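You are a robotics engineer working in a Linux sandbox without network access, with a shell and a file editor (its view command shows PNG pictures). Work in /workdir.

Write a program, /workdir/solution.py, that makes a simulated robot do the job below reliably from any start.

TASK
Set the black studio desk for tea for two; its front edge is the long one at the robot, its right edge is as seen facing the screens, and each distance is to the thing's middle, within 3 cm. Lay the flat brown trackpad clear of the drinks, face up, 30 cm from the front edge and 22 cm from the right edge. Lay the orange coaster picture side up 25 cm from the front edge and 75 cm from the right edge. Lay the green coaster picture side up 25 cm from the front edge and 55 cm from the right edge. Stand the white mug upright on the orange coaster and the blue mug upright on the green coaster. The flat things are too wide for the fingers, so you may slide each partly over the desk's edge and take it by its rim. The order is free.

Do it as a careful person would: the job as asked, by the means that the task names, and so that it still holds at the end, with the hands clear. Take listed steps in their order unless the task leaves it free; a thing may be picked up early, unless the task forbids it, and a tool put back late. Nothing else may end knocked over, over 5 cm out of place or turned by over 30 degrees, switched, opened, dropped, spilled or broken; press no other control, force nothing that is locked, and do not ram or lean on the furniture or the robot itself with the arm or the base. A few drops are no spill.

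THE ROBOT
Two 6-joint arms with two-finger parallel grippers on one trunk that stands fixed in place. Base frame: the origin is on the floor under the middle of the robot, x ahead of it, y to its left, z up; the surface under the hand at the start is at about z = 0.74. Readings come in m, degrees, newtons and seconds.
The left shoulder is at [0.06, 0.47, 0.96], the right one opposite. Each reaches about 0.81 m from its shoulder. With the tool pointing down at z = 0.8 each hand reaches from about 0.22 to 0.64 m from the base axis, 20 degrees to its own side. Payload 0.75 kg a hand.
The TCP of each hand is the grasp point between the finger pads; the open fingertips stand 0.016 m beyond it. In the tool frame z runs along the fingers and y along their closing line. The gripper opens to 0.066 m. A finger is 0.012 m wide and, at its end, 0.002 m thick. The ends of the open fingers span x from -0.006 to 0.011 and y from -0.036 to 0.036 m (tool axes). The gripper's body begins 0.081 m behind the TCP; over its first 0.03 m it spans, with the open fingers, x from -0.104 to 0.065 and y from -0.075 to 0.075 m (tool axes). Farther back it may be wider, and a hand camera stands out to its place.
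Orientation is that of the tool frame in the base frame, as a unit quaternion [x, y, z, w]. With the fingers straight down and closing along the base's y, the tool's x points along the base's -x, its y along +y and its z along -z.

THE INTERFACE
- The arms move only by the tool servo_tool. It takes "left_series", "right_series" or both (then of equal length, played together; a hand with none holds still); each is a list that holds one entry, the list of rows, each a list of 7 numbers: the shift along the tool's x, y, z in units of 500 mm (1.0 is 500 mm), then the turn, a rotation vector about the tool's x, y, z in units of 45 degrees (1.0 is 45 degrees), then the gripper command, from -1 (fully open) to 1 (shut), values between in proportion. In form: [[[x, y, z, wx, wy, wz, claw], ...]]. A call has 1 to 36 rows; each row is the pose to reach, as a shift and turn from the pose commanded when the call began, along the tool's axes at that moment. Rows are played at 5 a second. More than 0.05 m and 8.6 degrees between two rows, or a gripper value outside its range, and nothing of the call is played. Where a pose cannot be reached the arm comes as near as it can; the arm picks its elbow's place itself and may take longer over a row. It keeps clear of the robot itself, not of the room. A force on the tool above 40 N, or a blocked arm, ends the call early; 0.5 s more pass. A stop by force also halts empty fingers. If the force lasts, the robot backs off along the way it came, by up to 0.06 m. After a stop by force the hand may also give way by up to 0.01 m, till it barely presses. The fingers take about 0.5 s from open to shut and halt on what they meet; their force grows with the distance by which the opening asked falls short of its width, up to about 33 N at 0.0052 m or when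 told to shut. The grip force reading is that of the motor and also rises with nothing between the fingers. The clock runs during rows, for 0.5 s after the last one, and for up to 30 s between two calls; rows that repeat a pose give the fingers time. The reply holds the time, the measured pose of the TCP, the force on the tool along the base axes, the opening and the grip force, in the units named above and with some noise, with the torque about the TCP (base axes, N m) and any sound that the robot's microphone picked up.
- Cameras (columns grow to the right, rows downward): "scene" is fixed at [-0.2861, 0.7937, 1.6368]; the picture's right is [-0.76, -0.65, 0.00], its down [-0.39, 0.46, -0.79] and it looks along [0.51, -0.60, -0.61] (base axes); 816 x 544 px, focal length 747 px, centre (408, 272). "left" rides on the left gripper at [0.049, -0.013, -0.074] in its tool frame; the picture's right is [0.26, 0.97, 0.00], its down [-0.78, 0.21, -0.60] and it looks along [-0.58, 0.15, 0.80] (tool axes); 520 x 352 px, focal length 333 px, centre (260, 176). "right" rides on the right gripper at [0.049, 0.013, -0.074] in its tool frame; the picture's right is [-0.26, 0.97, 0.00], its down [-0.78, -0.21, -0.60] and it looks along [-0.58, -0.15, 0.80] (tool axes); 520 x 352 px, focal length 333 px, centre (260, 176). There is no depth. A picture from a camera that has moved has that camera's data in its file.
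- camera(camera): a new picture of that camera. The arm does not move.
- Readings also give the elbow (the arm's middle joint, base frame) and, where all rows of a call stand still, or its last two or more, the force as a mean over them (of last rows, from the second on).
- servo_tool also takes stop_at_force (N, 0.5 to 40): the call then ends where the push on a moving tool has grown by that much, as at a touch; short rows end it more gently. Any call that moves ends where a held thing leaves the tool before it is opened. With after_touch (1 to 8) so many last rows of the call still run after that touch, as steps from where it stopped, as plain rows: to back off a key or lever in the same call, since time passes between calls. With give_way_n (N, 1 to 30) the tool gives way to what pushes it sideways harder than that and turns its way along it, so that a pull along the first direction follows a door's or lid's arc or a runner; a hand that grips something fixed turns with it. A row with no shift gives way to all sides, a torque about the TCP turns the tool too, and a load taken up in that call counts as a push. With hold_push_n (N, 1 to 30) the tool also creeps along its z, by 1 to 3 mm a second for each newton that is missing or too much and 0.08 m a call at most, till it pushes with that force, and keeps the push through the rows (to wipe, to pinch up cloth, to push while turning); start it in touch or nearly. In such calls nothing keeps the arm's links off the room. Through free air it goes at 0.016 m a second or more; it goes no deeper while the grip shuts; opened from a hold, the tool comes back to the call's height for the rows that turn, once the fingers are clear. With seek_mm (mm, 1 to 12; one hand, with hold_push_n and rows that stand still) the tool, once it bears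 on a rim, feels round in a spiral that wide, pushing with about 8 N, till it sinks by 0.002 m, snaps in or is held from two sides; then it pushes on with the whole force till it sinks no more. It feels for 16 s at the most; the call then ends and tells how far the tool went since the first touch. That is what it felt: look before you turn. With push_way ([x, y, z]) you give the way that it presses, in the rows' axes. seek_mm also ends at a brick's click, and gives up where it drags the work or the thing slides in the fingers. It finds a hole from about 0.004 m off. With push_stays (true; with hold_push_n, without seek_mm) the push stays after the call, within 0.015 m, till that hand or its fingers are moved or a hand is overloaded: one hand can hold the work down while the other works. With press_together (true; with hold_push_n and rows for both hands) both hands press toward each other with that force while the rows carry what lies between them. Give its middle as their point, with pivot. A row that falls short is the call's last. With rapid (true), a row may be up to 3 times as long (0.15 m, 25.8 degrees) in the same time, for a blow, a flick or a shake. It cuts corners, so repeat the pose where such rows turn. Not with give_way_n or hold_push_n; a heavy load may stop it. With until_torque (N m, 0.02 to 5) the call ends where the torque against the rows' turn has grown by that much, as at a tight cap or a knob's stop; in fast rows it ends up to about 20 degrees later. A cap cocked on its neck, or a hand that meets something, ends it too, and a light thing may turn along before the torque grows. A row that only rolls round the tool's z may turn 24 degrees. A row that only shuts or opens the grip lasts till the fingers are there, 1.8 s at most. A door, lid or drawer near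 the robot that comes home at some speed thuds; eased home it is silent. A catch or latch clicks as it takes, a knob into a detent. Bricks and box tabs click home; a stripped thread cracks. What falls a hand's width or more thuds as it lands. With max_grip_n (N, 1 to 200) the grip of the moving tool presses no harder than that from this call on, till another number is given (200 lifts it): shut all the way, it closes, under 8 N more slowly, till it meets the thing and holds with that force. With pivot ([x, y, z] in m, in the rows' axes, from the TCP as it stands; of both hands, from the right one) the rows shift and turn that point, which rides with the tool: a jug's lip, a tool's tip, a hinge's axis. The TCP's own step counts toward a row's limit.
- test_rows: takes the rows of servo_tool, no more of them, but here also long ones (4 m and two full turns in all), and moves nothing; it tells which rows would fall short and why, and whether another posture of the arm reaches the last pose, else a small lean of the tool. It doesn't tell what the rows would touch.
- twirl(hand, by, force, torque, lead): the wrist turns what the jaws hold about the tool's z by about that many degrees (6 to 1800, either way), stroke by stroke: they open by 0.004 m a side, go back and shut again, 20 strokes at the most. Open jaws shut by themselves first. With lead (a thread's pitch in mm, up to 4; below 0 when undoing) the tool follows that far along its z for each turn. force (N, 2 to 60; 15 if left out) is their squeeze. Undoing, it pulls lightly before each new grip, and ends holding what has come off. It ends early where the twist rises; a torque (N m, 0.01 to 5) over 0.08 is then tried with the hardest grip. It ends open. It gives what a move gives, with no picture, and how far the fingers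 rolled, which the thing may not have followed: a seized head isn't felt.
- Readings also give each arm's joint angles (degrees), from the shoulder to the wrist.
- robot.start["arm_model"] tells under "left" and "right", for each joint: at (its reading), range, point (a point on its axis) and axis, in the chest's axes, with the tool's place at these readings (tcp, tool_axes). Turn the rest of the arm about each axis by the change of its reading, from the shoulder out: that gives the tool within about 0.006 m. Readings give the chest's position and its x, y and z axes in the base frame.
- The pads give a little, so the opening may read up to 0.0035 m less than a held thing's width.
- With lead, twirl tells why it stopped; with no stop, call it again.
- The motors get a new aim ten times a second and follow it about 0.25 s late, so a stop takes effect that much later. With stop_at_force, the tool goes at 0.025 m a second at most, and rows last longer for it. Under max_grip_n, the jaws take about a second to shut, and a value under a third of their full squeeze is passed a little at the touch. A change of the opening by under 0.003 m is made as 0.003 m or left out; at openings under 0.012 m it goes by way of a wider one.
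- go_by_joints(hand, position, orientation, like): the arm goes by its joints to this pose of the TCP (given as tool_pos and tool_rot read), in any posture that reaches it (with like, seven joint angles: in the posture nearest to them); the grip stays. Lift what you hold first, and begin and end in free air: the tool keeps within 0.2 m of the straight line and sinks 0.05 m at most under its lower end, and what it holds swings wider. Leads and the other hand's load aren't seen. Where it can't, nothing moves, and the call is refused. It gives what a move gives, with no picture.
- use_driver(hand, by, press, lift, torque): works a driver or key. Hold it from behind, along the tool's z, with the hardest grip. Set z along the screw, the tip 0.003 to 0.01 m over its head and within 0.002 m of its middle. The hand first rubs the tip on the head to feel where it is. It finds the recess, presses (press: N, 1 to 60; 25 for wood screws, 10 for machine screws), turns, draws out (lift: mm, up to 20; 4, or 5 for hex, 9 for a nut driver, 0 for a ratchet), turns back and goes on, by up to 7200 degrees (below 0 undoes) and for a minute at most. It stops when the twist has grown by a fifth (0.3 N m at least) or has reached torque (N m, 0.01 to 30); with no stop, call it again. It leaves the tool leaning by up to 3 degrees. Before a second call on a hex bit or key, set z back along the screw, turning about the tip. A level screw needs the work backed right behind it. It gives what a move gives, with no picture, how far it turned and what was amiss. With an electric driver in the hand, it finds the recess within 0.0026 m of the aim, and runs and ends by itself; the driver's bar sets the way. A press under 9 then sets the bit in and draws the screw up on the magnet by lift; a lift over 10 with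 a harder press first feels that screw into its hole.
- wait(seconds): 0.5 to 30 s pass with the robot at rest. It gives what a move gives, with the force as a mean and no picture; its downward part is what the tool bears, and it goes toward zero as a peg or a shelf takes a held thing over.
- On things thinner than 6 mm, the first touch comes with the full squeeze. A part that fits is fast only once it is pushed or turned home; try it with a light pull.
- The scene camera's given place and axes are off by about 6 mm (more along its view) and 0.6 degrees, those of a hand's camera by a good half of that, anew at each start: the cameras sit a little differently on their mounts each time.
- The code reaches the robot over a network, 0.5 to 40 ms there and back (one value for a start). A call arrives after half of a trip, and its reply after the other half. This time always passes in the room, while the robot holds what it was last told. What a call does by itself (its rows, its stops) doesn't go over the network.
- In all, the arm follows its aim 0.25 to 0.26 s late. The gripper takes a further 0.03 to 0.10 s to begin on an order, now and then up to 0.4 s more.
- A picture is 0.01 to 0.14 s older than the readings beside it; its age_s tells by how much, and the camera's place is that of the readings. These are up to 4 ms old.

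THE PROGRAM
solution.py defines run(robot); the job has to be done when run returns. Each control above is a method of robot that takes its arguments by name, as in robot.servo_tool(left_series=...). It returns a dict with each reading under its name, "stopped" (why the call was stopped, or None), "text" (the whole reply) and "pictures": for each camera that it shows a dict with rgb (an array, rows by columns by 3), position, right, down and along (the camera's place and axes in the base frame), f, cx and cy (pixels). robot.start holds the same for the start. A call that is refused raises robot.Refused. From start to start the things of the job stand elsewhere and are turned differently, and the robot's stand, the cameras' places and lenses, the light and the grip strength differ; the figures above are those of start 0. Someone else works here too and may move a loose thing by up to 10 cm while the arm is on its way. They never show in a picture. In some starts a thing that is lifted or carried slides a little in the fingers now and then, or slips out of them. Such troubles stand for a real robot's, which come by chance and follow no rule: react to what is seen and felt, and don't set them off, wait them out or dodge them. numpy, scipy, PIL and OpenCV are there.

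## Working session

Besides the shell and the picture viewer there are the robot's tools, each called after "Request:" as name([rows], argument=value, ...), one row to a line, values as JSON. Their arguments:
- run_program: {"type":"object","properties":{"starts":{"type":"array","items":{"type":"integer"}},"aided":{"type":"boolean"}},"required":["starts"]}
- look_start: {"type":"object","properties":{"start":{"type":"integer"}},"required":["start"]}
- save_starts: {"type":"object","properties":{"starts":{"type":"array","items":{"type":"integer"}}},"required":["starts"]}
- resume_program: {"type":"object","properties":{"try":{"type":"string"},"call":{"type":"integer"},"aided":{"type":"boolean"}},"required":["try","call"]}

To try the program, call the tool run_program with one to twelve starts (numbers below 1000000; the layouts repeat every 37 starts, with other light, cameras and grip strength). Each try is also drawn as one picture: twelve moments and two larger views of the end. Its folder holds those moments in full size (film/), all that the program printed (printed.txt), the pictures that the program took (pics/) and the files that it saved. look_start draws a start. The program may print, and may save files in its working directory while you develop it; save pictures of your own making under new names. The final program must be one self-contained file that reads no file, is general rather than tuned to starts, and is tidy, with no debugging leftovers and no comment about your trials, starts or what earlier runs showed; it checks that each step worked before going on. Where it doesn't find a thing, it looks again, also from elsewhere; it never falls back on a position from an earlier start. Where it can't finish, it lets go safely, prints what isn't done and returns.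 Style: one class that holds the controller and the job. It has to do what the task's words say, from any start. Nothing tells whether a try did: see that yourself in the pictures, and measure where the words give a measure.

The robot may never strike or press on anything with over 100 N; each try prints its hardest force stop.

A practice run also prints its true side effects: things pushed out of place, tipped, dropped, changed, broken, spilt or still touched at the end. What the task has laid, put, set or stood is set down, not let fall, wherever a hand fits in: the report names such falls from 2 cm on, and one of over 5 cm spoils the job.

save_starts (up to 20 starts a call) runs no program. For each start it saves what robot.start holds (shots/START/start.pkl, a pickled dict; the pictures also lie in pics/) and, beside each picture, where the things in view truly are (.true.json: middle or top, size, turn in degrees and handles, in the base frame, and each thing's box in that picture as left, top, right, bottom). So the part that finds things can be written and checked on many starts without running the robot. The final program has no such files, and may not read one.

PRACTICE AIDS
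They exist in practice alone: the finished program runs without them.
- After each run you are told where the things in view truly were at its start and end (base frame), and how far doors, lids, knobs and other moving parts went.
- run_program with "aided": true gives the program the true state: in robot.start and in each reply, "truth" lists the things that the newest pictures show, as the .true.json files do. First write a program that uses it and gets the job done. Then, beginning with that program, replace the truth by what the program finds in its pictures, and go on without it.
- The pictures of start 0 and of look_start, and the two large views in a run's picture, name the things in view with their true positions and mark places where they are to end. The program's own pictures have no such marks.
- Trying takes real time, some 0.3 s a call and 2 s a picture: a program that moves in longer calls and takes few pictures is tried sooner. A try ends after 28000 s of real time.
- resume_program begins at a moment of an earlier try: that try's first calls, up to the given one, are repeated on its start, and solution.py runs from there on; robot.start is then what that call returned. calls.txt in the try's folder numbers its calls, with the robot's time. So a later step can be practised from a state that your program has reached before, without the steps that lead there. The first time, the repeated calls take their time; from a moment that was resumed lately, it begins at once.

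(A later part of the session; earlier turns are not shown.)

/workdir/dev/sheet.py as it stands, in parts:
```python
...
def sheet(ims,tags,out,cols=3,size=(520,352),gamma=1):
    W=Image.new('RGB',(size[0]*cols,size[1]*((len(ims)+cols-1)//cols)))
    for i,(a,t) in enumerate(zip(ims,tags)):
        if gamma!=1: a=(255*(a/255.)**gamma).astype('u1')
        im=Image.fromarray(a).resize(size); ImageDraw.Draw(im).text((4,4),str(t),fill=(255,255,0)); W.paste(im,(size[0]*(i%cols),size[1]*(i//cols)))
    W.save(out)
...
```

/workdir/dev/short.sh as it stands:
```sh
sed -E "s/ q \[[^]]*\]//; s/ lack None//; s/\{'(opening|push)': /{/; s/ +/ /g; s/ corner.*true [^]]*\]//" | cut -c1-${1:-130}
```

Request:
run_program(starts=[70,71,73,74,78,80,82,83,86,94], aided=true)

```text
start 70: the program ran to its end; ended at 214 s after 165 calls; force stops 0; side effects: none; picture: runs/015_start70/film.png
truly, at the start (base frame, m): trackpad middle [0.411, -0.22, 0.744], turned -93.0 degrees; studio desk top top [0.605, 0.14, 0.74], turned -90.0 degrees; printed coaster middle [0.369, 0.192, 0.743], turned 72.0 degrees; printed coaster middle [0.324, 0.027, 0.743], turned -165.0 degrees; mug middle [0.478, 0.414, 0.787], turned -165.0 degrees; mug middle [0.546, -0.097, 0.787], turned 89.0 degrees; stream music knob middle [0.352, 0.41, 0.779], turned to 135.0 degrees (shut 0.0, open 270.0); stream alerts knob middle [0.302, 0.41, 0.779], turned to 135.0 degrees (shut 0.0, open 270.0); stream voice knob middle [0.352, 0.46, 0.779], turned to 0.0 degrees (shut 0.0, open 270.0); stream game knob middle [0.302, 0.46, 0.779], turned to 135.0 degrees (shut 0.0, open 270.0); stream break button middle [0.32, 0.522, 0.773], slid to -0.0 (shut 0.0, open 0.003); mixer main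 fader middle [0.71, 0.365, 0.85], slid to -0.0 (shut 0.0, open 0.06); stream controller middle [0.322, 0.515, 0.755], turned -90.0 degrees; stream outro button middle [0.289, 0.522, 0.773], slid to -0.0 (shut 0.0, open 0.003); space bar middle [0.69, 0.15, 0.753], slid to -0.0 (shut 0.0, open 0.003); typing key x middle [0.711, 0.226, 0.753], slid to -0.0 (shut 0.0, open 0.002)
truly, at the end (base frame, m): trackpad middle [0.553, -0.276, 0.744], turned -92.0 degrees; studio desk top top [0.605, 0.14, 0.74], turned -90.0 degrees; printed coaster middle [0.497, 0.248, 0.743], turned 72.0 degrees; printed coaster middle [0.504, 0.05, 0.743], turned -165.0 degrees; mug middle [0.478, 0.246, 0.793], turned -170.0 degrees; mug middle [0.497, 0.072, 0.793], turned 97.0 degrees; stream alerts knob middle [0.302, 0.41, 0.779], turned to 135.0 degrees (shut 0.0, open 270.0); stream music knob middle [0.352, 0.41, 0.779], turned to 135.0 degrees (shut 0.0, open 270.0); stream game knob middle [0.302, 0.46, 0.779], turned to 135.0 degrees (shut 0.0, open 270.0); stream voice knob middle [0.352, 0.46, 0.779], turned to 0.0 degrees (shut 0.0, open 270.0); stream outro button middle [0.289, 0.522, 0.773], slid to -0.0 (shut 0.0, open 0.003); stream break button middle [0.32, 0.522, 0.773], slid to -0.0 (shut 0.0, open 0.003); stream controller middle [0.322, 0.515, 0.755], turned -90.0 degrees
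truly, parts that move: stream music knob turns from 0 (shut) to 270 (open) degrees: 135 at the start, 135 to 135 on the way, 135 at the end; stream alerts knob turns from 0 (shut) to 270 (open) degrees: 135 at the start, 135 to 135 on the way, 135 at the end; stream voice knob turns from 0 (shut) to 270 (open) degrees: 0 at the start, 0 to 0 on the way, 0 at the end; stream game knob turns from 0 (shut) to 270 (open) degrees: 135 at the start, 135 to 135 on the way, 135 at the end; stream break button slides from 0 (shut) to 3 (open) mm: -0 at the start, -0 to -0 on the way, -0 at the end; mixer main fader slides from 0 (shut) to 60 (open) mm: -0 at the start, -0 to -0 on the way, -0 at the end; stream outro button slides from 0 (shut) to 3 (open) mm: -0 at the start, -0 to -0 on the way, -0 at the end; space bar slides from 0 (shut) to 3 (open) mm: -0 at the start, -0 to -0 on the way, -0 at the end
Done: the trackpad is 0.6 cm from its place.
Done: the orange coaster is 0.3 cm from its place.
Done: the green coaster is 0.4 cm from its place.
Done: the white mug is 0.3 cm from its place.
Done: the blue mug is 0.8 cm from its place.

start 71: the program ran to its end; ended at 257 s after 203 calls; force stops 0; side effects: none; picture: runs/015_start71/film.png
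truly, at the start (base frame, m): trackpad middle [0.328, -0.239, 0.744], turned -93.0 degrees; studio desk top top [0.605, 0.14, 0.74], turned -90.0 degrees; printed coaster middle [0.338, 0.184, 0.743], turned 84.0 degrees; printed coaster middle [0.321, 0.025, 0.743], turned -44.0 degrees; mug middle [0.495, 0.53, 0.787], turned -173.0 degrees; mug middle [0.595, -0.131, 0.787], turned 4.0 degrees; stream music knob middle [0.352, 0.41, 0.779], turned to 135.0 degrees (shut 0.0, open 270.0); stream alerts knob middle [0.302, 0.41, 0.779], turned to 135.0 degrees (shut 0.0, open 270.0); stream voice knob middle [0.352, 0.46, 0.779], turned to 0.0 degrees (shut 0.0, open 270.0); stream game knob middle [0.302, 0.46, 0.779], turned to 135.0 degrees (shut 0.0, open 270.0); stream break button middle [0.32, 0.522, 0.773], slid to -0.0 (shut 0.0, open 0.003); stream outro button middle [0.289, 0.522, 0.773], slid to -0.0 (shut 0.0, open 0.003); stream controller middle [0.322, 0.515, 0.755], turned -90.0 degrees; mixer main fader middle [0.71, 0.365, 0.85], slid to -0.0 (shut 0.0, open 0.06); stream screen button middle [0.32, 0.558, 0.773], slid to -0.0 (shut 0.0, open 0.003); stream intro button middle [0.289, 0.558, 0.773], slid to -0.0 (shut 0.0, open 0.003)
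truly, at the end (base frame, m): trackpad middle [0.553, -0.283, 0.744], turned -93.0 degrees; studio desk top top [0.605, 0.14, 0.74], turned -90.0 degrees; printed coaster middle [0.503, 0.251, 0.743], turned 85.0 degrees; printed coaster middle [0.507, 0.049, 0.743], turned -44.0 degrees; mug middle [0.482, 0.248, 0.793], turned -171.0 degrees; mug middle [0.521, 0.06, 0.793], turned 9.0 degrees; stream alerts knob middle [0.302, 0.41, 0.779], turned to 135.0 degrees (shut 0.0, open 270.0); stream music knob middle [0.352, 0.41, 0.779], turned to 135.0 degrees (shut 0.0, open 270.0); stream game knob middle [0.302, 0.46, 0.779], turned to 135.0 degrees (shut 0.0, open 270.0); stream voice knob middle [0.352, 0.46, 0.779], turned to 0.0 degrees (shut 0.0, open 270.0); stream outro button middle [0.289, 0.522, 0.773], slid to -0.0 (shut 0.0, open 0.003); stream break button middle [0.32, 0.522, 0.773], slid to -0.0 (shut 0.0, open 0.003); stream controller middle [0.322, 0.515, 0.755], turned -90.0 degrees; stream intro button middle [0.289, 0.558, 0.773], slid to -0.0 (shut 0.0, open 0.003); stream screen button middle [0.32, 0.558, 0.773], slid to -0.0 (shut 0.0, open 0.003); stream clip button middle [0.289, 0.594, 0.773], slid to -0.0 (shut 0.0, open 0.003)
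truly, parts that move: stream music knob turns from 0 (shut) to 270 (open) degrees: 135 at the start, 135 to 135 on the way, 135 at the end; stream alerts knob turns from 0 (shut) to 270 (open) degrees: 135 at the start, 135 to 135 on the way, 135 at the end; stream voice knob turns from 0 (shut) to 270 (open) degrees: 0 at the start, 0 to 0 on the way, 0 at the end; stream game knob turns from 0 (shut) to 270 (open) degrees: 135 at the start, 135 to 135 on the way, 135 at the end; stream break button slides from 0 (shut) to 3 (open) mm: -0 at the start, -0 to -0 on the way, -0 at the end; stream outro button slides from 0 (shut) to 3 (open) mm: -0 at the start, -0 to -0 on the way, -0 at the end; mixer main fader slides from 0 (shut) to 60 (open) mm: -0 at the start, -0 to -0 on the way, -0 at the end; stream screen button slides from 0 (shut) to 3 (open) mm: -0 at the start, -0 to -0 on the way, -0 at the end
Done: the trackpad is 0.6 cm from its place.
Done: the orange coaster is 0.1 cm from its place.
Done: the green coaster is 0.4 cm from its place.
Done: the white mug is 0.4 cm from its place.
Done: the blue mug is 0.9 cm from its place.

start 73: the program ran to its end; ended at 238 s after 180 calls; force stops 0; side effects: none; picture: runs/015_start73/film.png
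truly, at the start (base frame, m): trackpad middle [0.435, -0.308, 0.744], turned -93.0 degrees; studio desk top top [0.655, 0.04, 0.74], turned -90.0 degrees; printed coaster middle [0.422, 0.088, 0.743], turned -59.0 degrees; printed coaster middle [0.364, -0.075, 0.743], turned -106.0 degrees; mug middle [0.571, 0.329, 0.787], turned -69.0 degrees; mug middle [0.64, -0.2, 0.787], turned 3.0 degrees; stream alerts knob middle [0.352, 0.31, 0.779], turned to 135.0 degrees (shut 0.0, open 270.0); stream music knob middle [0.402, 0.31, 0.779], turned to 135.0 degrees (shut 0.0, open 270.0); stream game knob middle [0.352, 0.36, 0.779], turned to 135.0 degrees (shut 0.0, open 270.0); stream voice knob middle [0.402, 0.36, 0.779], turned to 0.0 degrees (shut 0.0, open 270.0); stream outro button middle [0.339, 0.422, 0.773], slid to -0.0 (shut 0.0, open 0.003); stream break button middle [0.37, 0.422, 0.773], slid to -0.0 (shut 0.0, open 0.003); stream controller middle [0.372, 0.415, 0.755], turned -90.0 degrees; stream screen button middle [0.37, 0.458, 0.773], slid to -0.0 (shut 0.0, open 0.003)
truly, at the end (base frame, m): trackpad middle [0.601, -0.373, 0.744], turned -93.0 degrees; studio desk top top [0.655, 0.04, 0.74], turned -90.0 degrees; printed coaster middle [0.55, 0.147, 0.743], turned -58.0 degrees; printed coaster middle [0.548, -0.047, 0.743], turned -105.0 degrees; mug middle [0.556, 0.133, 0.793], turned -64.0 degrees; mug middle [0.561, -0.043, 0.793], turned 10.0 degrees; stream game knob middle [0.352, 0.36, 0.779], turned to 135.0 degrees (shut 0.0, open 270.0); stream alerts knob middle [0.352, 0.31, 0.779], turned to 135.0 degrees (shut 0.0, open 270.0); stream voice knob middle [0.402, 0.36, 0.779], turned to 0.0 degrees (shut 0.0, open 270.0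); stream music knob middle [0.402, 0.31, 0.779], turned to 135.0 degrees (shut 0.0, open 270.0); stream controller middle [0.372, 0.415, 0.755], turned -90.0 degrees
truly, parts that move: stream alerts knob turns from 0 (shut) to 270 (open) degrees: 135 at the start, 135 to 135 on the way, 135 at the end; stream music knob turns from 0 (shut) to 270 (open) degrees: 135 at the start, 135 to 135 on the way, 135 at the end; stream game knob turns from 0 (shut) to 270 (open) degrees: 135 at the start, 135 to 135 on the way, 135 at the end; stream voice knob turns from 0 (shut) to 270 (open) degrees: 0 at the start, 0 to 0 on the way, 0 at the end; stream outro button slides from 0 (shut) to 3 (open) mm: -0 at the start, -0 to -0 on the way, -0 at the end; stream break button slides from 0 (shut) to 3 (open) mm: -0 at the start, -0 to -0 on the way, -0 at the end; stream screen button slides from 0 (shut) to 3 (open) mm: -0 at the start, -0 to -0 on the way, -0 at the end; mixer main fader slides from 0 (shut) to 60 (open) mm: -0 at the start, -0 to -0 on the way, -0 at the end
Done: the trackpad is 0.5 cm from its place.
Done: the orange coaster is 0.6 cm from its place.
Done: the green coaster is 0.4 cm from its place.
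Done: the white mug is 0.0 cm from its place.
Done: the blue mug is 0.2 cm from its place.

start 74: the program ran to its end; ended at 252 s after 174 calls; force stops 0; side effects: none; picture: runs/015_start74/film.png
truly, at the start (base frame, m): trackpad middle [0.307, -0.281, 0.744], turned -93.0 degrees; studio desk top top [0.605, 0.09, 0.74], turned -90.0 degrees; printed coaster middle [0.306, 0.148, 0.743], turned -136.0 degrees; printed coaster middle [0.32, -0.027, 0.743], turned 5.0 degrees; mug middle [0.583, 0.345, 0.787], turned -98.0 degrees; mug middle [0.485, -0.138, 0.787], turned -29.0 degrees; stream alerts knob middle [0.302, 0.36, 0.779], turned to 135.0 degrees (shut 0.0, open 270.0); stream music knob middle [0.352, 0.36, 0.779], turned to 135.0 degrees (shut 0.0, open 270.0); stream game knob middle [0.302, 0.41, 0.779], turned to 135.0 degrees (shut 0.0, open 270.0); stream voice knob middle [0.352, 0.41, 0.779], turned to 0.0 degrees (shut 0.0, open 270.0); stream break button middle [0.32, 0.472, 0.773], slid to -0.0 (shut 0.0, open 0.003); stream controller middle [0.322, 0.465, 0.755], turned -90.0 degrees
truly, at the end (base frame, m): trackpad middle [0.547, -0.329, 0.744], turned -93.0 degrees; studio desk top top [0.605, 0.09, 0.74], turned -90.0 degrees; printed coaster middle [0.502, 0.202, 0.743], turned -136.0 degrees; printed coaster middle [0.504, -0.003, 0.743], turned 4.0 degrees; mug middle [0.496, 0.181, 0.793], turned -107.0 degrees; mug middle [0.515, -0.011, 0.793], turned -28.0 degrees; stream alerts knob middle [0.302, 0.36, 0.779], turned to 135.0 degrees (shut 0.0, open 270.0); stream game knob middle [0.302, 0.41, 0.779], turned to 135.0 degrees (shut 0.0, open 270.0); stream music knob middle [0.352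, 0.36, 0.779], turned to 135.0 degrees (shut 0.0, open 270.0); stream voice knob middle [0.352, 0.41, 0.779], turned to 0.0 degrees (shut 0.0, open 270.0); stream controller middle [0.322, 0.465, 0.755], turned -90.0 degrees
truly, parts that move: stream alerts knob turns from 0 (shut) to 270 (open) degrees: 135 at the start, 135 to 135 on the way, 135 at the end; stream music knob turns from 0 (shut) to 270 (open) degrees: 135 at the start, 135 to 135 on the way, 135 at the end; stream game knob turns from 0 (shut) to 270 (open) degrees: 135 at the start, 135 to 135 on the way, 135 at the end; stream voice knob turns from 0 (shut) to 270 (open) degrees: 0 at the start, 0 to 0 on the way, 0 at the end; stream break button slides from 0 (shut) to 3 (open) mm: -0 at the start, -0 to -0 on the way, -0 at the end; mixer main fader slides from 0 (shut) to 60 (open) mm: -0 at the start, -0 to -0 on the way, -0 at the end; mixer voice fader slides from 0 (shut) to 60 (open) mm: -0 at the start, -0 to -0 on the way, -0 at the end; mixer tape fader slides from 0 (shut) to 60 (open) mm: 30 at the start, 30 to 30 on the way, 30 at the end
Done: the trackpad is 0.7 cm from its place.
Done: the orange coaster is 0.4 cm from its place.
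Done: the green coaster is 0.3 cm from its place.
Done: the white mug is 0.6 cm from its place.
Done: the blue mug is 0.1 cm from its place.

start 78: the program ran to its end; ended at 219 s after 168 calls; force stops 0; side effects: none; picture: runs/015_start78/film.png
truly, at the start (base frame, m): trackpad middle [0.38, -0.223, 0.744], turned -93.0 degrees; studio desk top top [0.605, 0.14, 0.74], turned -90.0 degrees; printed coaster middle [0.345, 0.186, 0.743], turned 23.0 degrees; printed coaster middle [0.296, 0.05, 0.743], turned 171.0 degrees; mug middle [0.608, 0.461, 0.787], turned 78.0 degrees; mug middle [0.532, -0.088, 0.787], turned 152.0 degrees; mixer main fader middle [0.71, 0.365, 0.85], slid to -0.0 (shut 0.0, open 0.06); stream voice knob middle [0.352, 0.46, 0.779], turned to 0.0 degrees (shut 0.0, open 270.0); stream alerts knob middle [0.302, 0.41, 0.779], turned to 135.0 degrees (shut 0.0, open 270.0); mixer tape fader middle [0.735, 0.435, 0.866], slid to 0.03 (shut 0.0, open 0.06); stream game knob middle [0.302, 0.46, 0.779], turned to 135.0 degrees (shut 0.0, open 270.0); mixer voice fader middle [0.71, 0.478, 0.85], slid to -0.0 (shut 0.0, open 0.06); typing key z middle [0.711, 0.247, 0.753], slid to -0.0 (shut 0.0, open 0.002); typing key x middle [0.711, 0.226, 0.753], slid to -0.0 (shut 0.0, open 0.002); stream break button middle [0.32, 0.522, 0.773], slid to -0.0 (shut 0.0, open 0.003); typing key c middle [0.711, 0.204, 0.753], slid to -0.0 (shut 0.0, open 0.002)
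truly, at the end (base frame, m): trackpad middle [0.549, -0.283, 0.744], turned -92.0 degrees; studio desk top top [0.605, 0.14, 0.74], turned -90.0 degrees; printed coaster middle [0.5, 0.25, 0.743], turned 23.0 degrees; printed coaster middle [0.502, 0.047, 0.743], turned 170.0 degrees; mug middle [0.507, 0.256, 0.793], turned 70.0 degrees; mug middle [0.493, 0.059, 0.793], turned 145.0 degrees; stream alerts knob middle [0.302, 0.41, 0.779], turned to 135.0 degrees (shut 0.0, open 270.0); stream music knob middle [0.352, 0.41, 0.779], turned to 135.0 degrees (shut 0.0, open 270.0); stream game knob middle [0.302, 0.46, 0.779], turned to 135.0 degrees (shut 0.0, open 270.0); stream voice knob middle [0.352, 0.46, 0.779], turned to 0.0 degrees (shut 0.0, open 270.0); stream outro button middle [0.289, 0.522, 0.773], slid to -0.0 (shut 0.0, open 0.003); stream break button middle [0.32, 0.522, 0.773], slid to -0.0 (shut 0.0, open 0.003); stream controller middle [0.322, 0.515, 0.755], turned -90.0 degrees; stream intro button middle [0.289, 0.558, 0.773], slid to -0.0 (shut 0.0, open 0.003); stream screen button middle [0.32, 0.558, 0.773], slid to -0.0 (shut 0.0, open 0.003); stream clip button middle [0.289, 0.594, 0.773], slid to -0.0 (shut 0.0, open 0.003)
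truly, parts that move: mixer main fader slides from 0 (shut) to 60 (open) mm: -0 at the start, -0 to -0 on the way, -0 at the end; stream voice knob turns from 0 (shut) to 270 (open) degrees: 0 at the start, 0 to 0 on the way, 0 at the end; stream alerts knob turns from 0 (shut) to 270 (open) degrees: 135 at the start, 135 to 135 on the way, 135 at the end; mixer tape fader slides from 0 (shut) to 60 (open) mm: 30 at the start, 30 to 30 on the way, 30 at the end; stream game knob turns from 0 (shut) to 270 (open) degrees: 135 at the start, 135 to 135 on the way, 135 at the end; mixer voice fader slides from 0 (shut) to 60 (open) mm: -0 at the start, -0 to -0 on the way, -0 at the end; typing key z slides from 0 (shut) to 2 (open) mm: -0 at the start, -0 to -0 on the way, -0 at the end; typing key x slides from 0 (shut) to 2 (open) mm: -0 at the start, -0 to -0 on the way, -0 at the end
Done: the trackpad is 0.6 cm from its place.
Done: the orange coaster is 0.3 cm from its place.
Done: the green coaster is 0.1 cm from its place.
Done: the white mug is 0.8 cm from its place.
Done: the blue mug is 0.6 cm from its place.

start 80: the program ran to its end; ended at 221 s after 167 calls; force stops 0; side effects: none; picture: runs/015_start80/film.png
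truly, at the start (base frame, m): trackpad middle [0.315, -0.294, 0.744], turned -93.0 degrees; studio desk top top [0.605, 0.09, 0.74], turned -90.0 degrees; printed coaster middle [0.36, 0.158, 0.743], turned -122.0 degrees; printed coaster middle [0.33, -0.01, 0.743], turned -90.0 degrees; mug middle [0.514, 0.388, 0.787], turned -36.0 degrees; mug middle [0.465, -0.114, 0.787], turned 20.0 degrees; stream music knob middle [0.352, 0.36, 0.779], turned to 135.0 degrees (shut 0.0, open 270.0); stream voice knob middle [0.352, 0.41, 0.779], turned to 0.0 degrees (shut 0.0, open 270.0); space bar middle [0.69, 0.1, 0.753], slid to -0.0 (shut 0.0, open 0.003); mixer main fader middle [0.71, 0.315, 0.85], slid to -0.0 (shut 0.0, open 0.06); typing key c middle [0.711, 0.154, 0.753], slid to -0.0 (shut 0.0, open 0.002); typing key v middle [0.711, 0.132, 0.753], slid to -0.0 (shut 0.0, open 0.002); typing key x middle [0.711, 0.175, 0.753], slid to -0.0 (shut 0.0, open 0.002); stream controller middle [0.322, 0.465, 0.755], turned -90.0 degrees; typing key b middle [0.711, 0.111, 0.753], slid to -0.0 (shut 0.0, open 0.002); typing key z middle [0.711, 0.197, 0.753], slid to -0.0 (shut 0.0, open 0.002)
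truly, at the end (base frame, m): trackpad middle [0.551, -0.329, 0.744], turned -93.0 degrees; studio desk top top [0.605, 0.09, 0.74], turned -90.0 degrees; printed coaster middle [0.504, 0.198, 0.743], turned -122.0 degrees; printed coaster middle [0.505, -0.005, 0.743], turned -91.0 degrees; mug middle [0.515, 0.186, 0.793], turned -44.0 degrees; mug middle [0.522, -0.001, 0.793], turned 15.0 degrees; stream alerts knob middle [0.302, 0.36, 0.779], turned to 135.0 degrees (shut 0.0, open 270.0); stream game knob middle [0.302, 0.41, 0.779], turned to 135.0 degrees (shut 0.0, open 270.0); stream music knob middle [0.352, 0.36, 0.779], turned to 135.0 degrees (shut 0.0, open 270.0); stream voice knob middle [0.352, 0.41, 0.779], turned to 0.0 degrees (shut 0.0, open 270.0); stream outro button middle [0.289, 0.472, 0.773], slid to -0.0 (shut 0.0, open 0.003); stream break button middle [0.32, 0.472, 0.773], slid to -0.0 (shut 0.0, open 0.003); stream intro button middle [0.289, 0.508, 0.773], slid to -0.0 (shut 0.0, open 0.003); stream controller middle [0.322, 0.465, 0.755], turned -90.0 degrees; stream screen button middle [0.32, 0.508, 0.773], slid to -0.0 (shut 0.0, open 0.003); stream clip button middle [0.289, 0.544, 0.773], slid to -0.0 (shut 0.0, open 0.003)
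truly, parts that move: stream music knob turns from 0 (shut) to 270 (open) degrees: 135 at the start, 135 to 135 on the way, 135 at the end; stream voice knob turns from 0 (shut) to 270 (open) degrees: 0 at the start, 0 to 0 on the way, 0 at the end; space bar slides from 0 (shut) to 3 (open) mm: -0 at the start, -0 to -0 on the way, -0 at the end; mixer main fader slides from 0 (shut) to 60 (open) mm: -0 at the start, -0 to -0 on the way, -0 at the end; typing key c slides from 0 (shut) to 2 (open) mm: -0 at the start, -0 to -0 on the way, -0 at the end; typing key v slides from 0 (shut) to 2 (open) mm: -0 at the start, -0 to -0 on the way, -0 at the end; typing key x slides from 0 (shut) to 2 (open) mm: -0 at the start, -0 to -0 on the way, -0 at the end; typing key b slides from 0 (shut) to 2 (open) mm: -0 at the start, -0 to -0 on the way, -0 at the end
Done: the trackpad is 0.6 cm from its place.
Done: the orange coaster is 0.3 cm from its place.
Done: the green coaster is 0.6 cm from its place.
Done: the white mug is 0.2 cm from its place.
Done: the blue mug is 0.4 cm from its place.

start 82: the program ran to its end; ended at 297 s after 230 calls; force stops 0; side effects: none; picture: runs/015_start82/film.png
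truly, at the start (base frame, m): trackpad middle [0.376, -0.207, 0.744], turned -93.0 degrees; studio desk top top [0.655, 0.14, 0.74], turned -90.0 degrees; printed coaster middle [0.425, 0.196, 0.743], turned 151.0 degrees; printed coaster middle [0.445, 0.051, 0.743], turned 16.0 degrees; mug middle [0.607, 0.412, 0.787], turned 26.0 degrees; mug middle [0.574, -0.098, 0.787], turned -169.0 degrees; stream alerts knob middle [0.352, 0.41, 0.779], turned to 135.0 degrees (shut 0.0, open 270.0); stream music knob middle [0.402, 0.41, 0.779], turned to 135.0 degrees (shut 0.0, open 270.0); stream game knob middle [0.352, 0.46, 0.779], turned to 135.0 degrees (shut 0.0, open 270.0); stream voice knob middle [0.402, 0.46, 0.779], turned to 0.0 degrees (shut 0.0, open 270.0); stream outro button middle [0.339, 0.522, 0.773], slid to -0.0 (shut 0.0, open 0.003); stream break button middle [0.37, 0.522, 0.773], slid to -0.0 (shut 0.0, open 0.003)
truly, at the end (base frame, m): trackpad middle [0.599, -0.279, 0.744], turned -92.0 degrees; studio desk top top [0.655, 0.14, 0.74], turned -90.0 degrees; printed coaster middle [0.547, 0.247, 0.743], turned 151.0 degrees; printed coaster middle [0.557, 0.043, 0.743], turned 15.0 degrees; mug middle [0.564, 0.254, 0.793], turned 27.0 degrees; mug middle [0.549, 0.029, 0.793], turned -145.0 degrees; stream alerts knob middle [0.352, 0.41, 0.779], turned to 135.0 degrees (shut 0.0, open 270.0); stream game knob middle [0.352, 0.46, 0.779], turned to 135.0 degrees (shut 0.0, open 270.0); stream music knob middle [0.402, 0.41, 0.779], turned to 135.0 degrees (shut 0.0, open 270.0); stream voice knob middle [0.402, 0.46, 0.779], turned to 0.0 degrees (shut 0.0, open 270.0); stream outro button middle [0.339, 0.522, 0.773], slid to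 -0.0 (shut 0.0, open 0.003); stream break button middle [0.37, 0.522, 0.773], slid to -0.0 (shut 0.0, open 0.003); stream controller middle [0.372, 0.515, 0.755], turned -90.0 degrees; stream intro button middle [0.339, 0.558, 0.773], slid to -0.0 (shut 0.0, open 0.003); stream screen button middle [0.37, 0.558, 0.773], slid to -0.0 (shut 0.0, open 0.003); stream clip button middle [0.339, 0.594, 0.773], slid to -0.0 (shut 0.0, open 0.003)
truly, parts that move: stream alerts knob turns from 0 (shut) to 270 (open) degrees: 135 at the start, 135 to 135 on the way, 135 at the end; stream music knob turns from 0 (shut) to 270 (open) degrees: 135 at the start, 135 to 135 on the way, 135 at the end; stream game knob turns from 0 (shut) to 270 (open) degrees: 135 at the start, 135 to 135 on the way, 135 at the end; stream voice knob turns from 0 (shut) to 270 (open) degrees: 0 at the start, 0 to 0 on the way, 0 at the end; stream outro button slides from 0 (shut) to 3 (open) mm: -0 at the start, -0 to -0 on the way, -0 at the end; stream break button slides from 0 (shut) to 3 (open) mm: -0 at the start, -0 to -0 on the way, -0 at the end; stream screen button slides from 0 (shut) to 3 (open) mm: -0 at the start, -0 to -0 on the way, -0 at the end; stream intro button slides from 0 (shut) to 3 (open) mm: -0 at the start, -0 to -0 on the way, -0 at the end
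Done: the trackpad is 0.8 cm from its place.
Done: the orange coaster is 0.5 cm from its place.
Done: the green coaster is 0.5 cm from its place.
Done: the white mug is 0.5 cm from its place.
Done: the blue mug is 1.0 cm from its place.

start 83: the program ran to its end; ended at 217 s after 168 calls; force stops 0; side effects: none; picture: runs/015_start83/film.png
truly, at the start (base frame, m): trackpad middle [0.449, -0.26, 0.744], turned -93.0 degrees; studio desk top top [0.655, 0.09, 0.74], turned -90.0 degrees; printed coaster middle [0.35, 0.133, 0.743], turned -125.0 degrees; printed coaster middle [0.401, -0.029, 0.743], turned 84.0 degrees; mug middle [0.669, 0.431, 0.787], turned -83.0 degrees; mug middle [0.603, -0.13, 0.787], turned 73.0 degrees; stream alerts knob middle [0.352, 0.36, 0.779], turned to 135.0 degrees (shut 0.0, open 270.0); stream music knob middle [0.402, 0.36, 0.779], turned to 135.0 degrees (shut 0.0, open 270.0); stream game knob middle [0.352, 0.41, 0.779], turned to 135.0 degrees (shut 0.0, open 270.0); stream voice knob middle [0.402, 0.41, 0.779], turned to 0.0 degrees (shut 0.0, open 270.0); stream outro button middle [0.339, 0.472, 0.773], slid to -0.0 (shut 0.0, open 0.003); stream break button middle [0.37, 0.472, 0.773], slid to -0.0 (shut 0.0, open 0.003); stream controller middle [0.372, 0.465, 0.755], turned -90.0 degrees
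truly, at the end (base frame, m): trackpad middle [0.604, -0.33, 0.744], turned -92.0 degrees; studio desk top top [0.655, 0.09, 0.74], turned -90.0 degrees; printed coaster middle [0.557, 0.195, 0.743], turned -125.0 degrees; printed coaster middle [0.558, 0.0, 0.743], turned 84.0 degrees; mug middle [0.556, 0.178, 0.793], turned -95.0 degrees; mug middle [0.573, 0.021, 0.793], turned 61.0 degrees; stream alerts knob middle [0.352, 0.36, 0.779], turned to 135.0 degrees (shut 0.0, open 270.0); stream game knob middle [0.352, 0.41, 0.779], turned to 135.0 degrees (shut 0.0, open 270.0); stream music knob middle [0.402, 0.36, 0.779], turned to 135.0 degrees (shut 0.0, open 270.0); stream outro button middle [0.339, 0.472, 0.773], slid to -0.0 (shut 0.0, open 0.003); stream voice knob middle [0.402, 0.41, 0.779], turned to 0.0 degrees (shut 0.0, open 270.0); stream break button middle [0.37, 0.472, 0.773], slid to -0.0 (shut 0.0, open 0.003); stream intro button middle [0.339, 0.508, 0.773], slid to -0.0 (shut 0.0, open 0.003); stream controller middle [0.372, 0.465, 0.755], turned -90.0 degrees; stream screen button middle [0.37, 0.508, 0.773], slid to -0.0 (shut 0.0, open 0.003); stream clip button middle [0.339, 0.544, 0.773], slid to -0.0 (shut 0.0, open 0.003)
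truly, parts that move: stream alerts knob turns from 0 (shut) to 270 (open) degrees: 135 at the start, 135 to 135 on the way, 135 at the end; stream music knob turns from 0 (shut) to 270 (open) degrees: 135 at the start, 135 to 135 on the way, 135 at the end; stream game knob turns from 0 (shut) to 270 (open) degrees: 135 at the start, 135 to 135 on the way, 135 at the end; stream voice knob turns from 0 (shut) to 270 (open) degrees: 0 at the start, 0 to 0 on the way, 0 at the end; stream outro button slides from 0 (shut) to 3 (open) mm: -0 at the start, -0 to -0 on the way, -0 at the end; stream break button slides from 0 (shut) to 3 (open) mm: -0 at the start, -0 to -0 on the way, -0 at the end; stream screen button slides from 0 (shut) to 3 (open) mm: -0 at the start, -0 to -0 on the way, -0 at the end; stream intro button slides from 0 (shut) to 3 (open) mm: -0 at the start, -0 to -0 on the way, -0 at the end
Done: the trackpad is 0.7 cm from its place.
Done: the orange coaster is 0.5 cm from its place.
Done: the green coaster is 0.8 cm from its place.
Done: the white mug is 0.3 cm from its place.
Done: the blue mug is 1.1 cm from its place.

start 86: the program ran to its end; ended at 261 s after 200 calls; force stops 0; side effects: none; picture: runs/015_start86/film.png
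truly, at the start (base frame, m): trackpad middle [0.31, -0.294, 0.744], turned -93.0 degrees; studio desk top top [0.605, 0.09, 0.74], turned -90.0 degrees; printed coaster middle [0.295, 0.167, 0.743], turned -84.0 degrees; printed coaster middle [0.315, 0.003, 0.743], turned -178.0 degrees; mug middle [0.511, 0.381, 0.787], turned 145.0 degrees; mug middle [0.461, -0.165, 0.787], turned -122.0 degrees; stream alerts knob middle [0.302, 0.36, 0.779], turned to 135.0 degrees (shut 0.0, open 270.0); stream music knob middle [0.352, 0.36, 0.779], turned to 135.0 degrees (shut 0.0, open 270.0); stream game knob middle [0.302, 0.41, 0.779], turned to 135.0 degrees (shut 0.0, open 270.0); stream voice knob middle [0.352, 0.41, 0.779], turned to 0.0 degrees (shut 0.0, open 270.0); stream break button middle [0.32, 0.472, 0.773], slid to -0.0 (shut 0.0, open 0.003); stream outro button middle [0.289, 0.472, 0.773], slid to -0.0 (shut 0.0, open 0.003); stream controller middle [0.322, 0.465, 0.755], turned -90.0 degrees; space bar middle [0.69, 0.1, 0.753], slid to -0.0 (shut 0.0, open 0.003); stream screen button middle [0.32, 0.508, 0.773], slid to -0.0 (shut 0.0, open 0.003); stream intro button middle [0.289, 0.508, 0.773], slid to -0.0 (shut 0.0, open 0.003)
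truly, at the end (base frame, m): trackpad middle [0.554, -0.329, 0.744], turned -93.0 degrees; studio desk top top [0.605, 0.09, 0.74], turned -90.0 degrees; printed coaster middle [0.501, 0.198, 0.743], turned -84.0 degrees; printed coaster middle [0.502, -0.001, 0.743], turned -179.0 degrees; mug middle [0.482, 0.208, 0.793], turned 144.0 degrees; mug middle [0.497, -0.009, 0.793], turned -116.0 degrees; stream alerts knob middle [0.302, 0.36, 0.779], turned to 135.0 degrees (shut 0.0, open 270.0); stream game knob middle [0.302, 0.41, 0.779], turned to 135.0 degrees (shut 0.0, open 270.0); stream music knob middle [0.352, 0.36, 0.779], turned to 135.0 degrees (shut 0.0, open 270.0); stream voice knob middle [0.352, 0.41, 0.779], turned to 0.0 degrees (shut 0.0, open 270.0); stream outro button middle [0.289, 0.472, 0.773], slid to -0.0 (shut 0.0, open 0.003); stream break button middle [0.32, 0.472, 0.773], slid to -0.0 (shut 0.0, open 0.003); stream intro button middle [0.289, 0.508, 0.773], slid to -0.0 (shut 0.0, open 0.003); stream controller middle [0.322, 0.465, 0.755], turned -90.0 degrees; stream screen button middle [0.32, 0.508, 0.773], slid to -0.0 (shut 0.0, open 0.003); stream clip button middle [0.289, 0.544, 0.773], slid to -0.0 (shut 0.0, open 0.003)
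truly, parts that move: stream alerts knob turns from 0 (shut) to 270 (open) degrees: 135 at the start, 135 to 135 on the way, 135 at the end; stream music knob turns from 0 (shut) to 270 (open) degrees: 135 at the start, 135 to 135 on the way, 135 at the end; stream game knob turns from 0 (shut) to 270 (open) degrees: 135 at the start, 135 to 135 on the way, 135 at the end; stream voice knob turns from 0 (shut) to 270 (open) degrees: 0 at the start, 0 to 0 on the way, 0 at the end; stream break button slides from 0 (shut) to 3 (open) mm: -0 at the start, -0 to -0 on the way, -0 at the end; stream outro button slides from 0 (shut) to 3 (open) mm: -0 at the start, -0 to -0 on the way, -0 at the end; space bar slides from 0 (shut) to 3 (open) mm: -0 at the start, -0 to -0 on the way, -0 at the end; stream screen button slides from 0 (shut) to 3 (open) mm: -0 at the start, -0 to -0 on the way, -0 at the end
Done: the trackpad is 0.6 cm from its place.
Done: the orange coaster is 0.4 cm from its place.
Done: the green coaster is 0.1 cm from its place.
Done: the white mug is 0.6 cm from its place.
Done: the blue mug is 0.6 cm from its place.

start 94: the program ran to its end; ended at 226 s after 172 calls; force stops 0; side effects: none; picture: runs/015_start94/film.png
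truly, at the start (base frame, m): trackpad middle [0.337, -0.385, 0.744], turned -93.0 degrees; studio desk top top [0.605, -0.01, 0.74], turned -90.0 degrees; printed coaster middle [0.337, 0.066, 0.743], turned 21.0 degrees; printed coaster middle [0.296, -0.091, 0.743], turned -95.0 degrees; mug middle [0.568, 0.399, 0.787], turned 36.0 degrees; mug middle [0.575, -0.25, 0.787], turned 125.0 degrees; stream music knob middle [0.352, 0.26, 0.779], turned to 135.0 degrees (shut 0.0, open 270.0); stream alerts knob middle [0.302, 0.26, 0.779], turned to 135.0 degrees (shut 0.0, open 270.0); stream voice knob middle [0.352, 0.31, 0.779], turned to 0.0 degrees (shut 0.0, open 270.0); stream game knob middle [0.302, 0.31, 0.779], turned to 135.0 degrees (shut 0.0, open 270.0); stream break button middle [0.32, 0.372, 0.773], slid to -0.0 (shut 0.0, open 0.003); stream controller middle [0.322, 0.365, 0.755], turned -90.0 degrees; mixer main fader middle [0.71, 0.215, 0.85], slid to -0.0 (shut 0.0, open 0.06); stream outro button middle [0.289, 0.372, 0.773], slid to -0.0 (shut 0.0, open 0.003); backup drive plug middle [0.75, -0.248, 0.79], turned 82.0 degrees; stream screen button middle [0.32, 0.408, 0.773], slid to -0.0 (shut 0.0, open 0.003)
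truly, at the end (base frame, m): trackpad middle [0.545, -0.429, 0.744], turned -92.0 degrees; studio desk top top [0.605, -0.01, 0.74], turned -90.0 degrees; printed coaster middle [0.501, 0.097, 0.743], turned 22.0 degrees; printed coaster middle [0.504, -0.102, 0.743], turned -94.0 degrees; mug middle [0.51, 0.112, 0.793], turned 41.0 degrees; mug middle [0.498, -0.095, 0.793], turned 120.0 degrees; stream outro button middle [0.289, 0.372, 0.773], slid to -0.0 (shut 0.0, open 0.003); stream intro button middle [0.289, 0.408, 0.773], slid to -0.0 (shut 0.0, open 0.003); stream break button middle [0.32, 0.372, 0.773], slid to -0.0 (shut 0.0, open 0.003); stream screen button middle [0.32, 0.408, 0.773], slid to -0.0 (shut 0.0, open 0.003); stream game knob middle [0.302, 0.31, 0.779], turned to 135.0 degrees (shut 0.0, open 270.0); stream clip button middle [0.289, 0.444, 0.773], slid to -0.0 (shut 0.0, open 0.003); stream camera button middle [0.32, 0.444, 0.773], slid to -0.0 (shut 0.0, open 0.003); stream voice knob middle [0.352, 0.31, 0.779], turned to 0.0 degrees (shut 0.0, open 270.0); stream chat button middle [0.289, 0.48, 0.773], slid to -0.0 (shut 0.0, open 0.003); stream controller middle [0.322, 0.365, 0.755], turned -90.0 degrees
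truly, parts that move: stream music knob turns from 0 (shut) to 270 (open) degrees: 135 at the start, 135 to 135 on the way, 135 at the end; stream alerts knob turns from 0 (shut) to 270 (open) degrees: 135 at the start, 135 to 135 on the way, 135 at the end; stream voice knob turns from 0 (shut) to 270 (open) degrees: 0 at the start, 0 to 0 on the way, 0 at the end; stream game knob turns from 0 (shut) to 270 (open) degrees: 135 at the start, 135 to 135 on the way, 135 at the end; stream break button slides from 0 (shut) to 3 (open) mm: -0 at the start, -0 to -0 on the way, -0 at the end; mixer main fader slides from 0 (shut) to 60 (open) mm: -0 at the start, -0 to -0 on the way, -0 at the end; stream outro button slides from 0 (shut) to 3 (open) mm: -0 at the start, -0 to -0 on the way, -0 at the end; stream screen button slides from 0 (shut) to 3 (open) mm: -0 at the start, -0 to -0 on the way, -0 at the end
Done: the trackpad is 0.3 cm from its place.
Done: the orange coaster is 0.6 cm from its place.
Done: the green coaster is 0.3 cm from its place.
Done: the white mug is 0.5 cm from its place.
Done: the blue mug is 0.6 cm from its place.
```

```bash
cd /workdir && python3 dev/carry.py runs/015_*; for d in runs/015_*; do echo -n "${d:9} "; grep slip $d/trace.txt | awk '$2>3{printf "%s ",$2}'; echo; done | grep ' [0-9]'; grep -hE "^(look|PLAN)" runs/015_start71/trace.txt | awk '/^PLAN blue/{n++} n>=1' | dev/short.sh 110 | head -12;  grep -hE "^(look|PLAN)" runs/015_start86/trace.txt | awk '/^PLAN blue/{n++} n>=1' | dev/short.sh 110 | head -12
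```

```text
015_start70: ol0F23 gl0F28 wl(nogrip) wl0(top 30 slip 4 tilt 4 F24) br30(top 32 slip 3 tilt 3 F31) tr0F22
015_start71: ol0F23 gl0F23 wl0(top 26 slip 3 tilt 2 F22) br35(top 36 slip 5 tilt 2 F34) tr0F23
015_start73: ol5F28 ol15F27 gr0F24 wl15(top 31 slip 2 tilt 2 F29) br25(top 31 slip 1 tilt 3 F25) tr0F19
015_start74: ol0F24 gl10F26 wl5(top 27 slip 4 tilt 3 F24) br25(top 36 slip 3 tilt 2 F26) tr0F14 tr0F26
015_start78: ol0F21 gl0F25 wl0(top 29 slip 6 tilt 3 F25) br35(top 34 slip 5 tilt 4 F29) tr0F23
015_start80: ol0F25 gl5F28 wl5(top 30 slip 4 tilt 2 F23) br20(top 33 slip 4 tilt 2 F29) tr0F27
015_start82: ol0F25 gl10F31 wl5(top 29 slip 6 tilt 3 F26) br(nogrip) br25(top 34 slip 1 tilt 3 F34) bl25(top 35 slip 1 tilt 6 F31) tr0F22
015_start83: ol0F23 gl15F26 wl20(top 32 slip 0 tilt 5 F26) br35(top 34 slip 7 tilt 6 F30) tr0F22
015_start86: ol0F15 ol0F22 gl5F24 wl0(top 32 slip 2 tilt 3 F21) br20(top 38 slip 7 tilt 5 F28) br25(top 30 slip 4 tilt 6 F32) tr0F30
015_start94: ol0F26 gr0F23 wl5(top 31 slip 4 tilt 3 F24) br5(top 39 slip 6 tilt 4 F28) tr0F23
start74 12 12 10 12 12 
start78 6 6 6 6 6 6 6 
start80 12 12 
start82 4 4 4 4 4 
start83 6 6 10 4 4 4 4 
start86 6 6 6 6 6 6 6 
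start94 24 24 
PLAN blue mug right yaw 56 leans (35, 35) off [-30.4 20.2] cost 4.2 from [ 578. -130.2] to [499.3 48.2] handle
look 36 t180 r [ 540 -122 888 57 35] | blu t 18/23 c0.0 s0 [1 2] | gre t 27/27 c0.7 s0 [-3 1]
look 37 t181 r [ 541 -119 867 57 35] | blu t 27/33 c0.7 s1 [1 2] | gre t 31/33 c0.7 s0 [-3 1]
look 38 t184 r [ 552 -103 823 57 35] | blu t 15/16 c0.9 s0 [1 2]
look 39 t217 r [364 -8 947 35 15] | blu t 59/64 c1.0 s0 [-2 -1] | gre t 36/36 c0.4 s0 [-5 -2]
look 40 t220 r [ 236 -199 951 -4 -5] | tra t 55/55 c0.9 s0 [-1 1]
PLAN trackpad right yaw 1 leans (0, 15) off [-0. -0.] cost 0.4 from [ 326.9 -237.6] to [ 548. -282.]
look 41 t225 r [ 336 -238 785 1 0] | tra t 19/19 c0.7 s0 [-1 1]
look 42 t242 r [ 454 -261 947 6 -5] | tra t 61/61 c0.9 s1 [1 2]
look 43 t244 r [ 459 -258 953 6 -5] | tra t 57/57 c0.9 s0 [1 2]
look 44 t249 l [388 53 941 -13 5] | blu t 58/64 c0.9 s0 [-1 0] | whi t 13/14 c1.0 s0 [-3 -1] | gre t 36/36 c0.
look 45 t250 l [361 47 923 -14 5] | blu t 55/64 c0.9 s0 [-1 1] | gre t 36/36 c0.4 s0 [-6 0] | ora t 16/16 c0.6
PLAN blue mug right yaw 27 leans (20, 20) off [ 16.7 -32.5] cost 2.2 from [ 467.9 -153.7] to [498.8 -6.7] hand
look 21 t142 r [ 480 -188 884 27 20] | blu t 14/16 c0.0 s0 [-3 -5]
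look 22 t143 r [ 483 -188 859 27 20] | blu t 18/19 c0.7 s0 [-3 -5]
look 23 t146 r [ 492 -183 814 27 20] | blu t 22/24 c0.9 s0 [-3 -5]
look 24 t179 r [412 -61 949 47 5] | blu t 60/64 c0.9 s0 [-4 -5] | whi t 22/24 c0.4 s0 [-2 -5] | gre t 42/42 c0
PLAN blue mug right yaw 61 leans (25, 25) off [-32.1 17.4] cost 2.9 from [509.9 -1.1] to [497.4 -5.9] handle [
look 25 t182 r [475 9 886 61 25] | blu t 32/33 c0.7 s0 [-4 -5] | whi t 28/32 c0.6 s0 [-2 -5] | ora t 22/24 c0.
look 26 t184 r [478 13 871 61 25] | blu t 31/32 c0.7 s0 [-5 -5] | ora t 21/21 c0.8 s1 [-1 -8]
look 27 t187 r [482 24 820 61 25] | blu t 18/18 c0.8 s0 [-5 -5]
look 28 t209 r [410 -62 942 47 5] | blu t 56/64 c0.9 s0 [-5 -7] | whi t 19/24 c0.5 s0 [-2 -5] | gre t 36/41 c0
look 29 t213 r [ 236 -229 957 -24 -5] | tra t 57/57 c0.9 s0 [-6 -1]
PLAN trackpad right yaw 86 leans (0, 0) off [-0. -0.] cost 0.5 from [ 303.6 -295.1] to [ 546. -336.]
```

```bash
cd /workdir && grep -hE "^(look|PLAN)" runs/015_start71/trace.txt | dev/short.sh 125 | sed -n '1,12p;20,27p' | cut -c1-125
```

```text
look 0 t6 l [ 361 359 1016 0 -5]
look 1 t10 l [ 320 246 1004 -88 -6] | blu t 24/25 c1.0 s0 [-9 13] | gre m 60/64 c0.6 s1 [-12 1] | ora m 64/64 c0.7 s0 [-12 5]
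look 2 t15 l [ 281 103 1002 0 -14] | gre t 42/47 c0.6 s1 [-12 7] | ora t 51/51 c0.7 s0 [-11 9]
look 3 t19 r [ 281 -224 998 0 -14] | blu t 24/24 c1.0 s0 [-5 16] | tra m 52/52 c0.9 s1 [-6 7]
look 4 t23 r [ 330 -217 984 68 -5] | blu t 14/14 c0.9 s0 [-2 7] | gre t 28/28 c0.6 s0 [-8 3] | ora t 27/27 c0.6 s0 [-9 5] | t
look 5 t30 r [ 332 -200 991 -90 0] | tra t 39/39 c0.7 s0 [-4 3]
look 6 t32 r [ 402 -203 977 -90 -12] | tra t 48/54 c0.5 s0 [-4 3]
look 7 t36 r [ 235 -261 938 -11 -5] | tra t 42/46 c0.8 s0 [-4 2]
look 8 t38 r [ 367 -291 942 7 -5] | tra t 23/24 c0.9 s0 [-4 3]
look 9 t40 r [ 523 -282 939 2 -5]
look 10 t44 r [ 246 -100 934 -23 -5] | blu t 14/14 c0.9 s0 [-1 8] | tra t 43/43 c0.8 s0 [-3 4]
look 11 t46 r [ 374 -120 947 -7 -5] | blu t 60/64 c1.0 s1 [-2 8] | tra t 34/34 c0.8 s0 [-3 4]
look 19 t68 l [246 233 935 24 -5] | ora t 42/42 c0.7 s0 [-4 1]
look 20 t70 l [368 258 944 6 -5] | ora t 17/17 c0.6 s0 [-3 1]
look 21 t72 l [523 265 938 -3 -5]
look 22 t75 l [244 384 940 23 -5]
look 23 t77 l [363 419 940 -4 -5] | whi m 31/32 c1.0 s0 [-4 -2]
look 24 t80 l [246 162 938 -1 -5] | gre t 19/19 c0.4 s0 [-3 1] | ora t 64/64 c0.5 s0 [-3 1]
PLAN orange coaster left yaw -36 leans (0, 0) off [-0. 0.] cost 0.0 from [335.2 185. ] to [498. 250.]
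look 25 t84 l [347 176 792 -36 0] | ora t 31/31 c0.8 s0 [-2 1]
```

```bash
cd /workdir && cat > dev/gl.py <<'E'
import sys,re,glob,cv2,numpy as np
sys.path.insert(0,'dev'); from sheet import sheet
ims=[];tags=[]
for a in sys.argv[1:]:
    run,*ks=a.split(','); P=sorted(glob.glob(f'runs/{run}/pics/*.png'))[3:]
    ev=[]; grip=False
    for l in open(f'runs/{run}/trace.txt'):
        if l.startswith('look'): ev.append('look')
        elif "'opening': 0}" in l: ev.append('held')
        elif l.startswith('   slip'): ev.append(l.strip())
    G=[(p,e) for p,e in zip(P,ev) if e!='look']
    if not ks: print(run,[(i,e) for i,(p,e) in enumerate(G)])
    for k in ks: p,e=G[int(k)]; ims.append(cv2.imread(p)[...,::-1].copy()); tags.append(f'{run} {e}')
if ims: sheet(ims,tags,'dev/v.png',cols=3)
E
python3 dev/gl.py 015_start94 015_start74 015_start80
```

```text
015_start94 [(0, 'held'), (1, 'slip 2'), (2, 'slip 2'), (3, 'slip 2'), (4, 'slip 2'), (5, 'slip 2'), (6, 'slip 2'), (7, 'slip 2'), (8, 'held'), (9, 'slip 2'), (10, 'slip 2'), (11, 'slip 2'), (12, 'slip 2'), (13, 'slip 2'), (14, 'slip 24'), (15, 'slip 24')]
015_start74 [(0, 'held'), (1, 'slip 0'), (2, 'slip 0'), (3, 'slip 0'), (4, 'slip 0'), (5, 'slip 0'), (6, 'slip 0'), (7, 'held'), (8, 'slip 0'), (9, 'slip 12'), (10, 'slip 12'), (11, 'slip 10'), (12, 'slip 12'), (13, 'slip 12')]
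015_start80 [(0, 'held'), (1, 'slip 0'), (2, 'slip 2'), (3, 'slip 2'), (4, 'slip 2'), (5, 'slip 2'), (6, 'slip 2'), (7, 'slip 2'), (8, 'held'), (9, 'slip 0'), (10, 'slip 0'), (11, 'slip 0'), (12, 'slip 2'), (13, 'slip 12'), (14, 'slip 12')]
```

```bash
cd /workdir && python3 dev/gl.py 015_start94,8,13,14 015_start74,7,8,9 && python3 -c "
import cv2
a=cv2.imread('dev/v.png');b=cv2.imread('runs/015_start71/pics/'+sorted(__import__('os').listdir('runs/015_start71/pics'))[7]);import numpy as np
cv2.imwrite('dev/v.png',cv2.resize(np.hstack([a,np.vstack([b,0*b])]),None,fx=.7,fy=.7,interpolation=cv2.INTER_AREA))"
```

```text
(no output)
```

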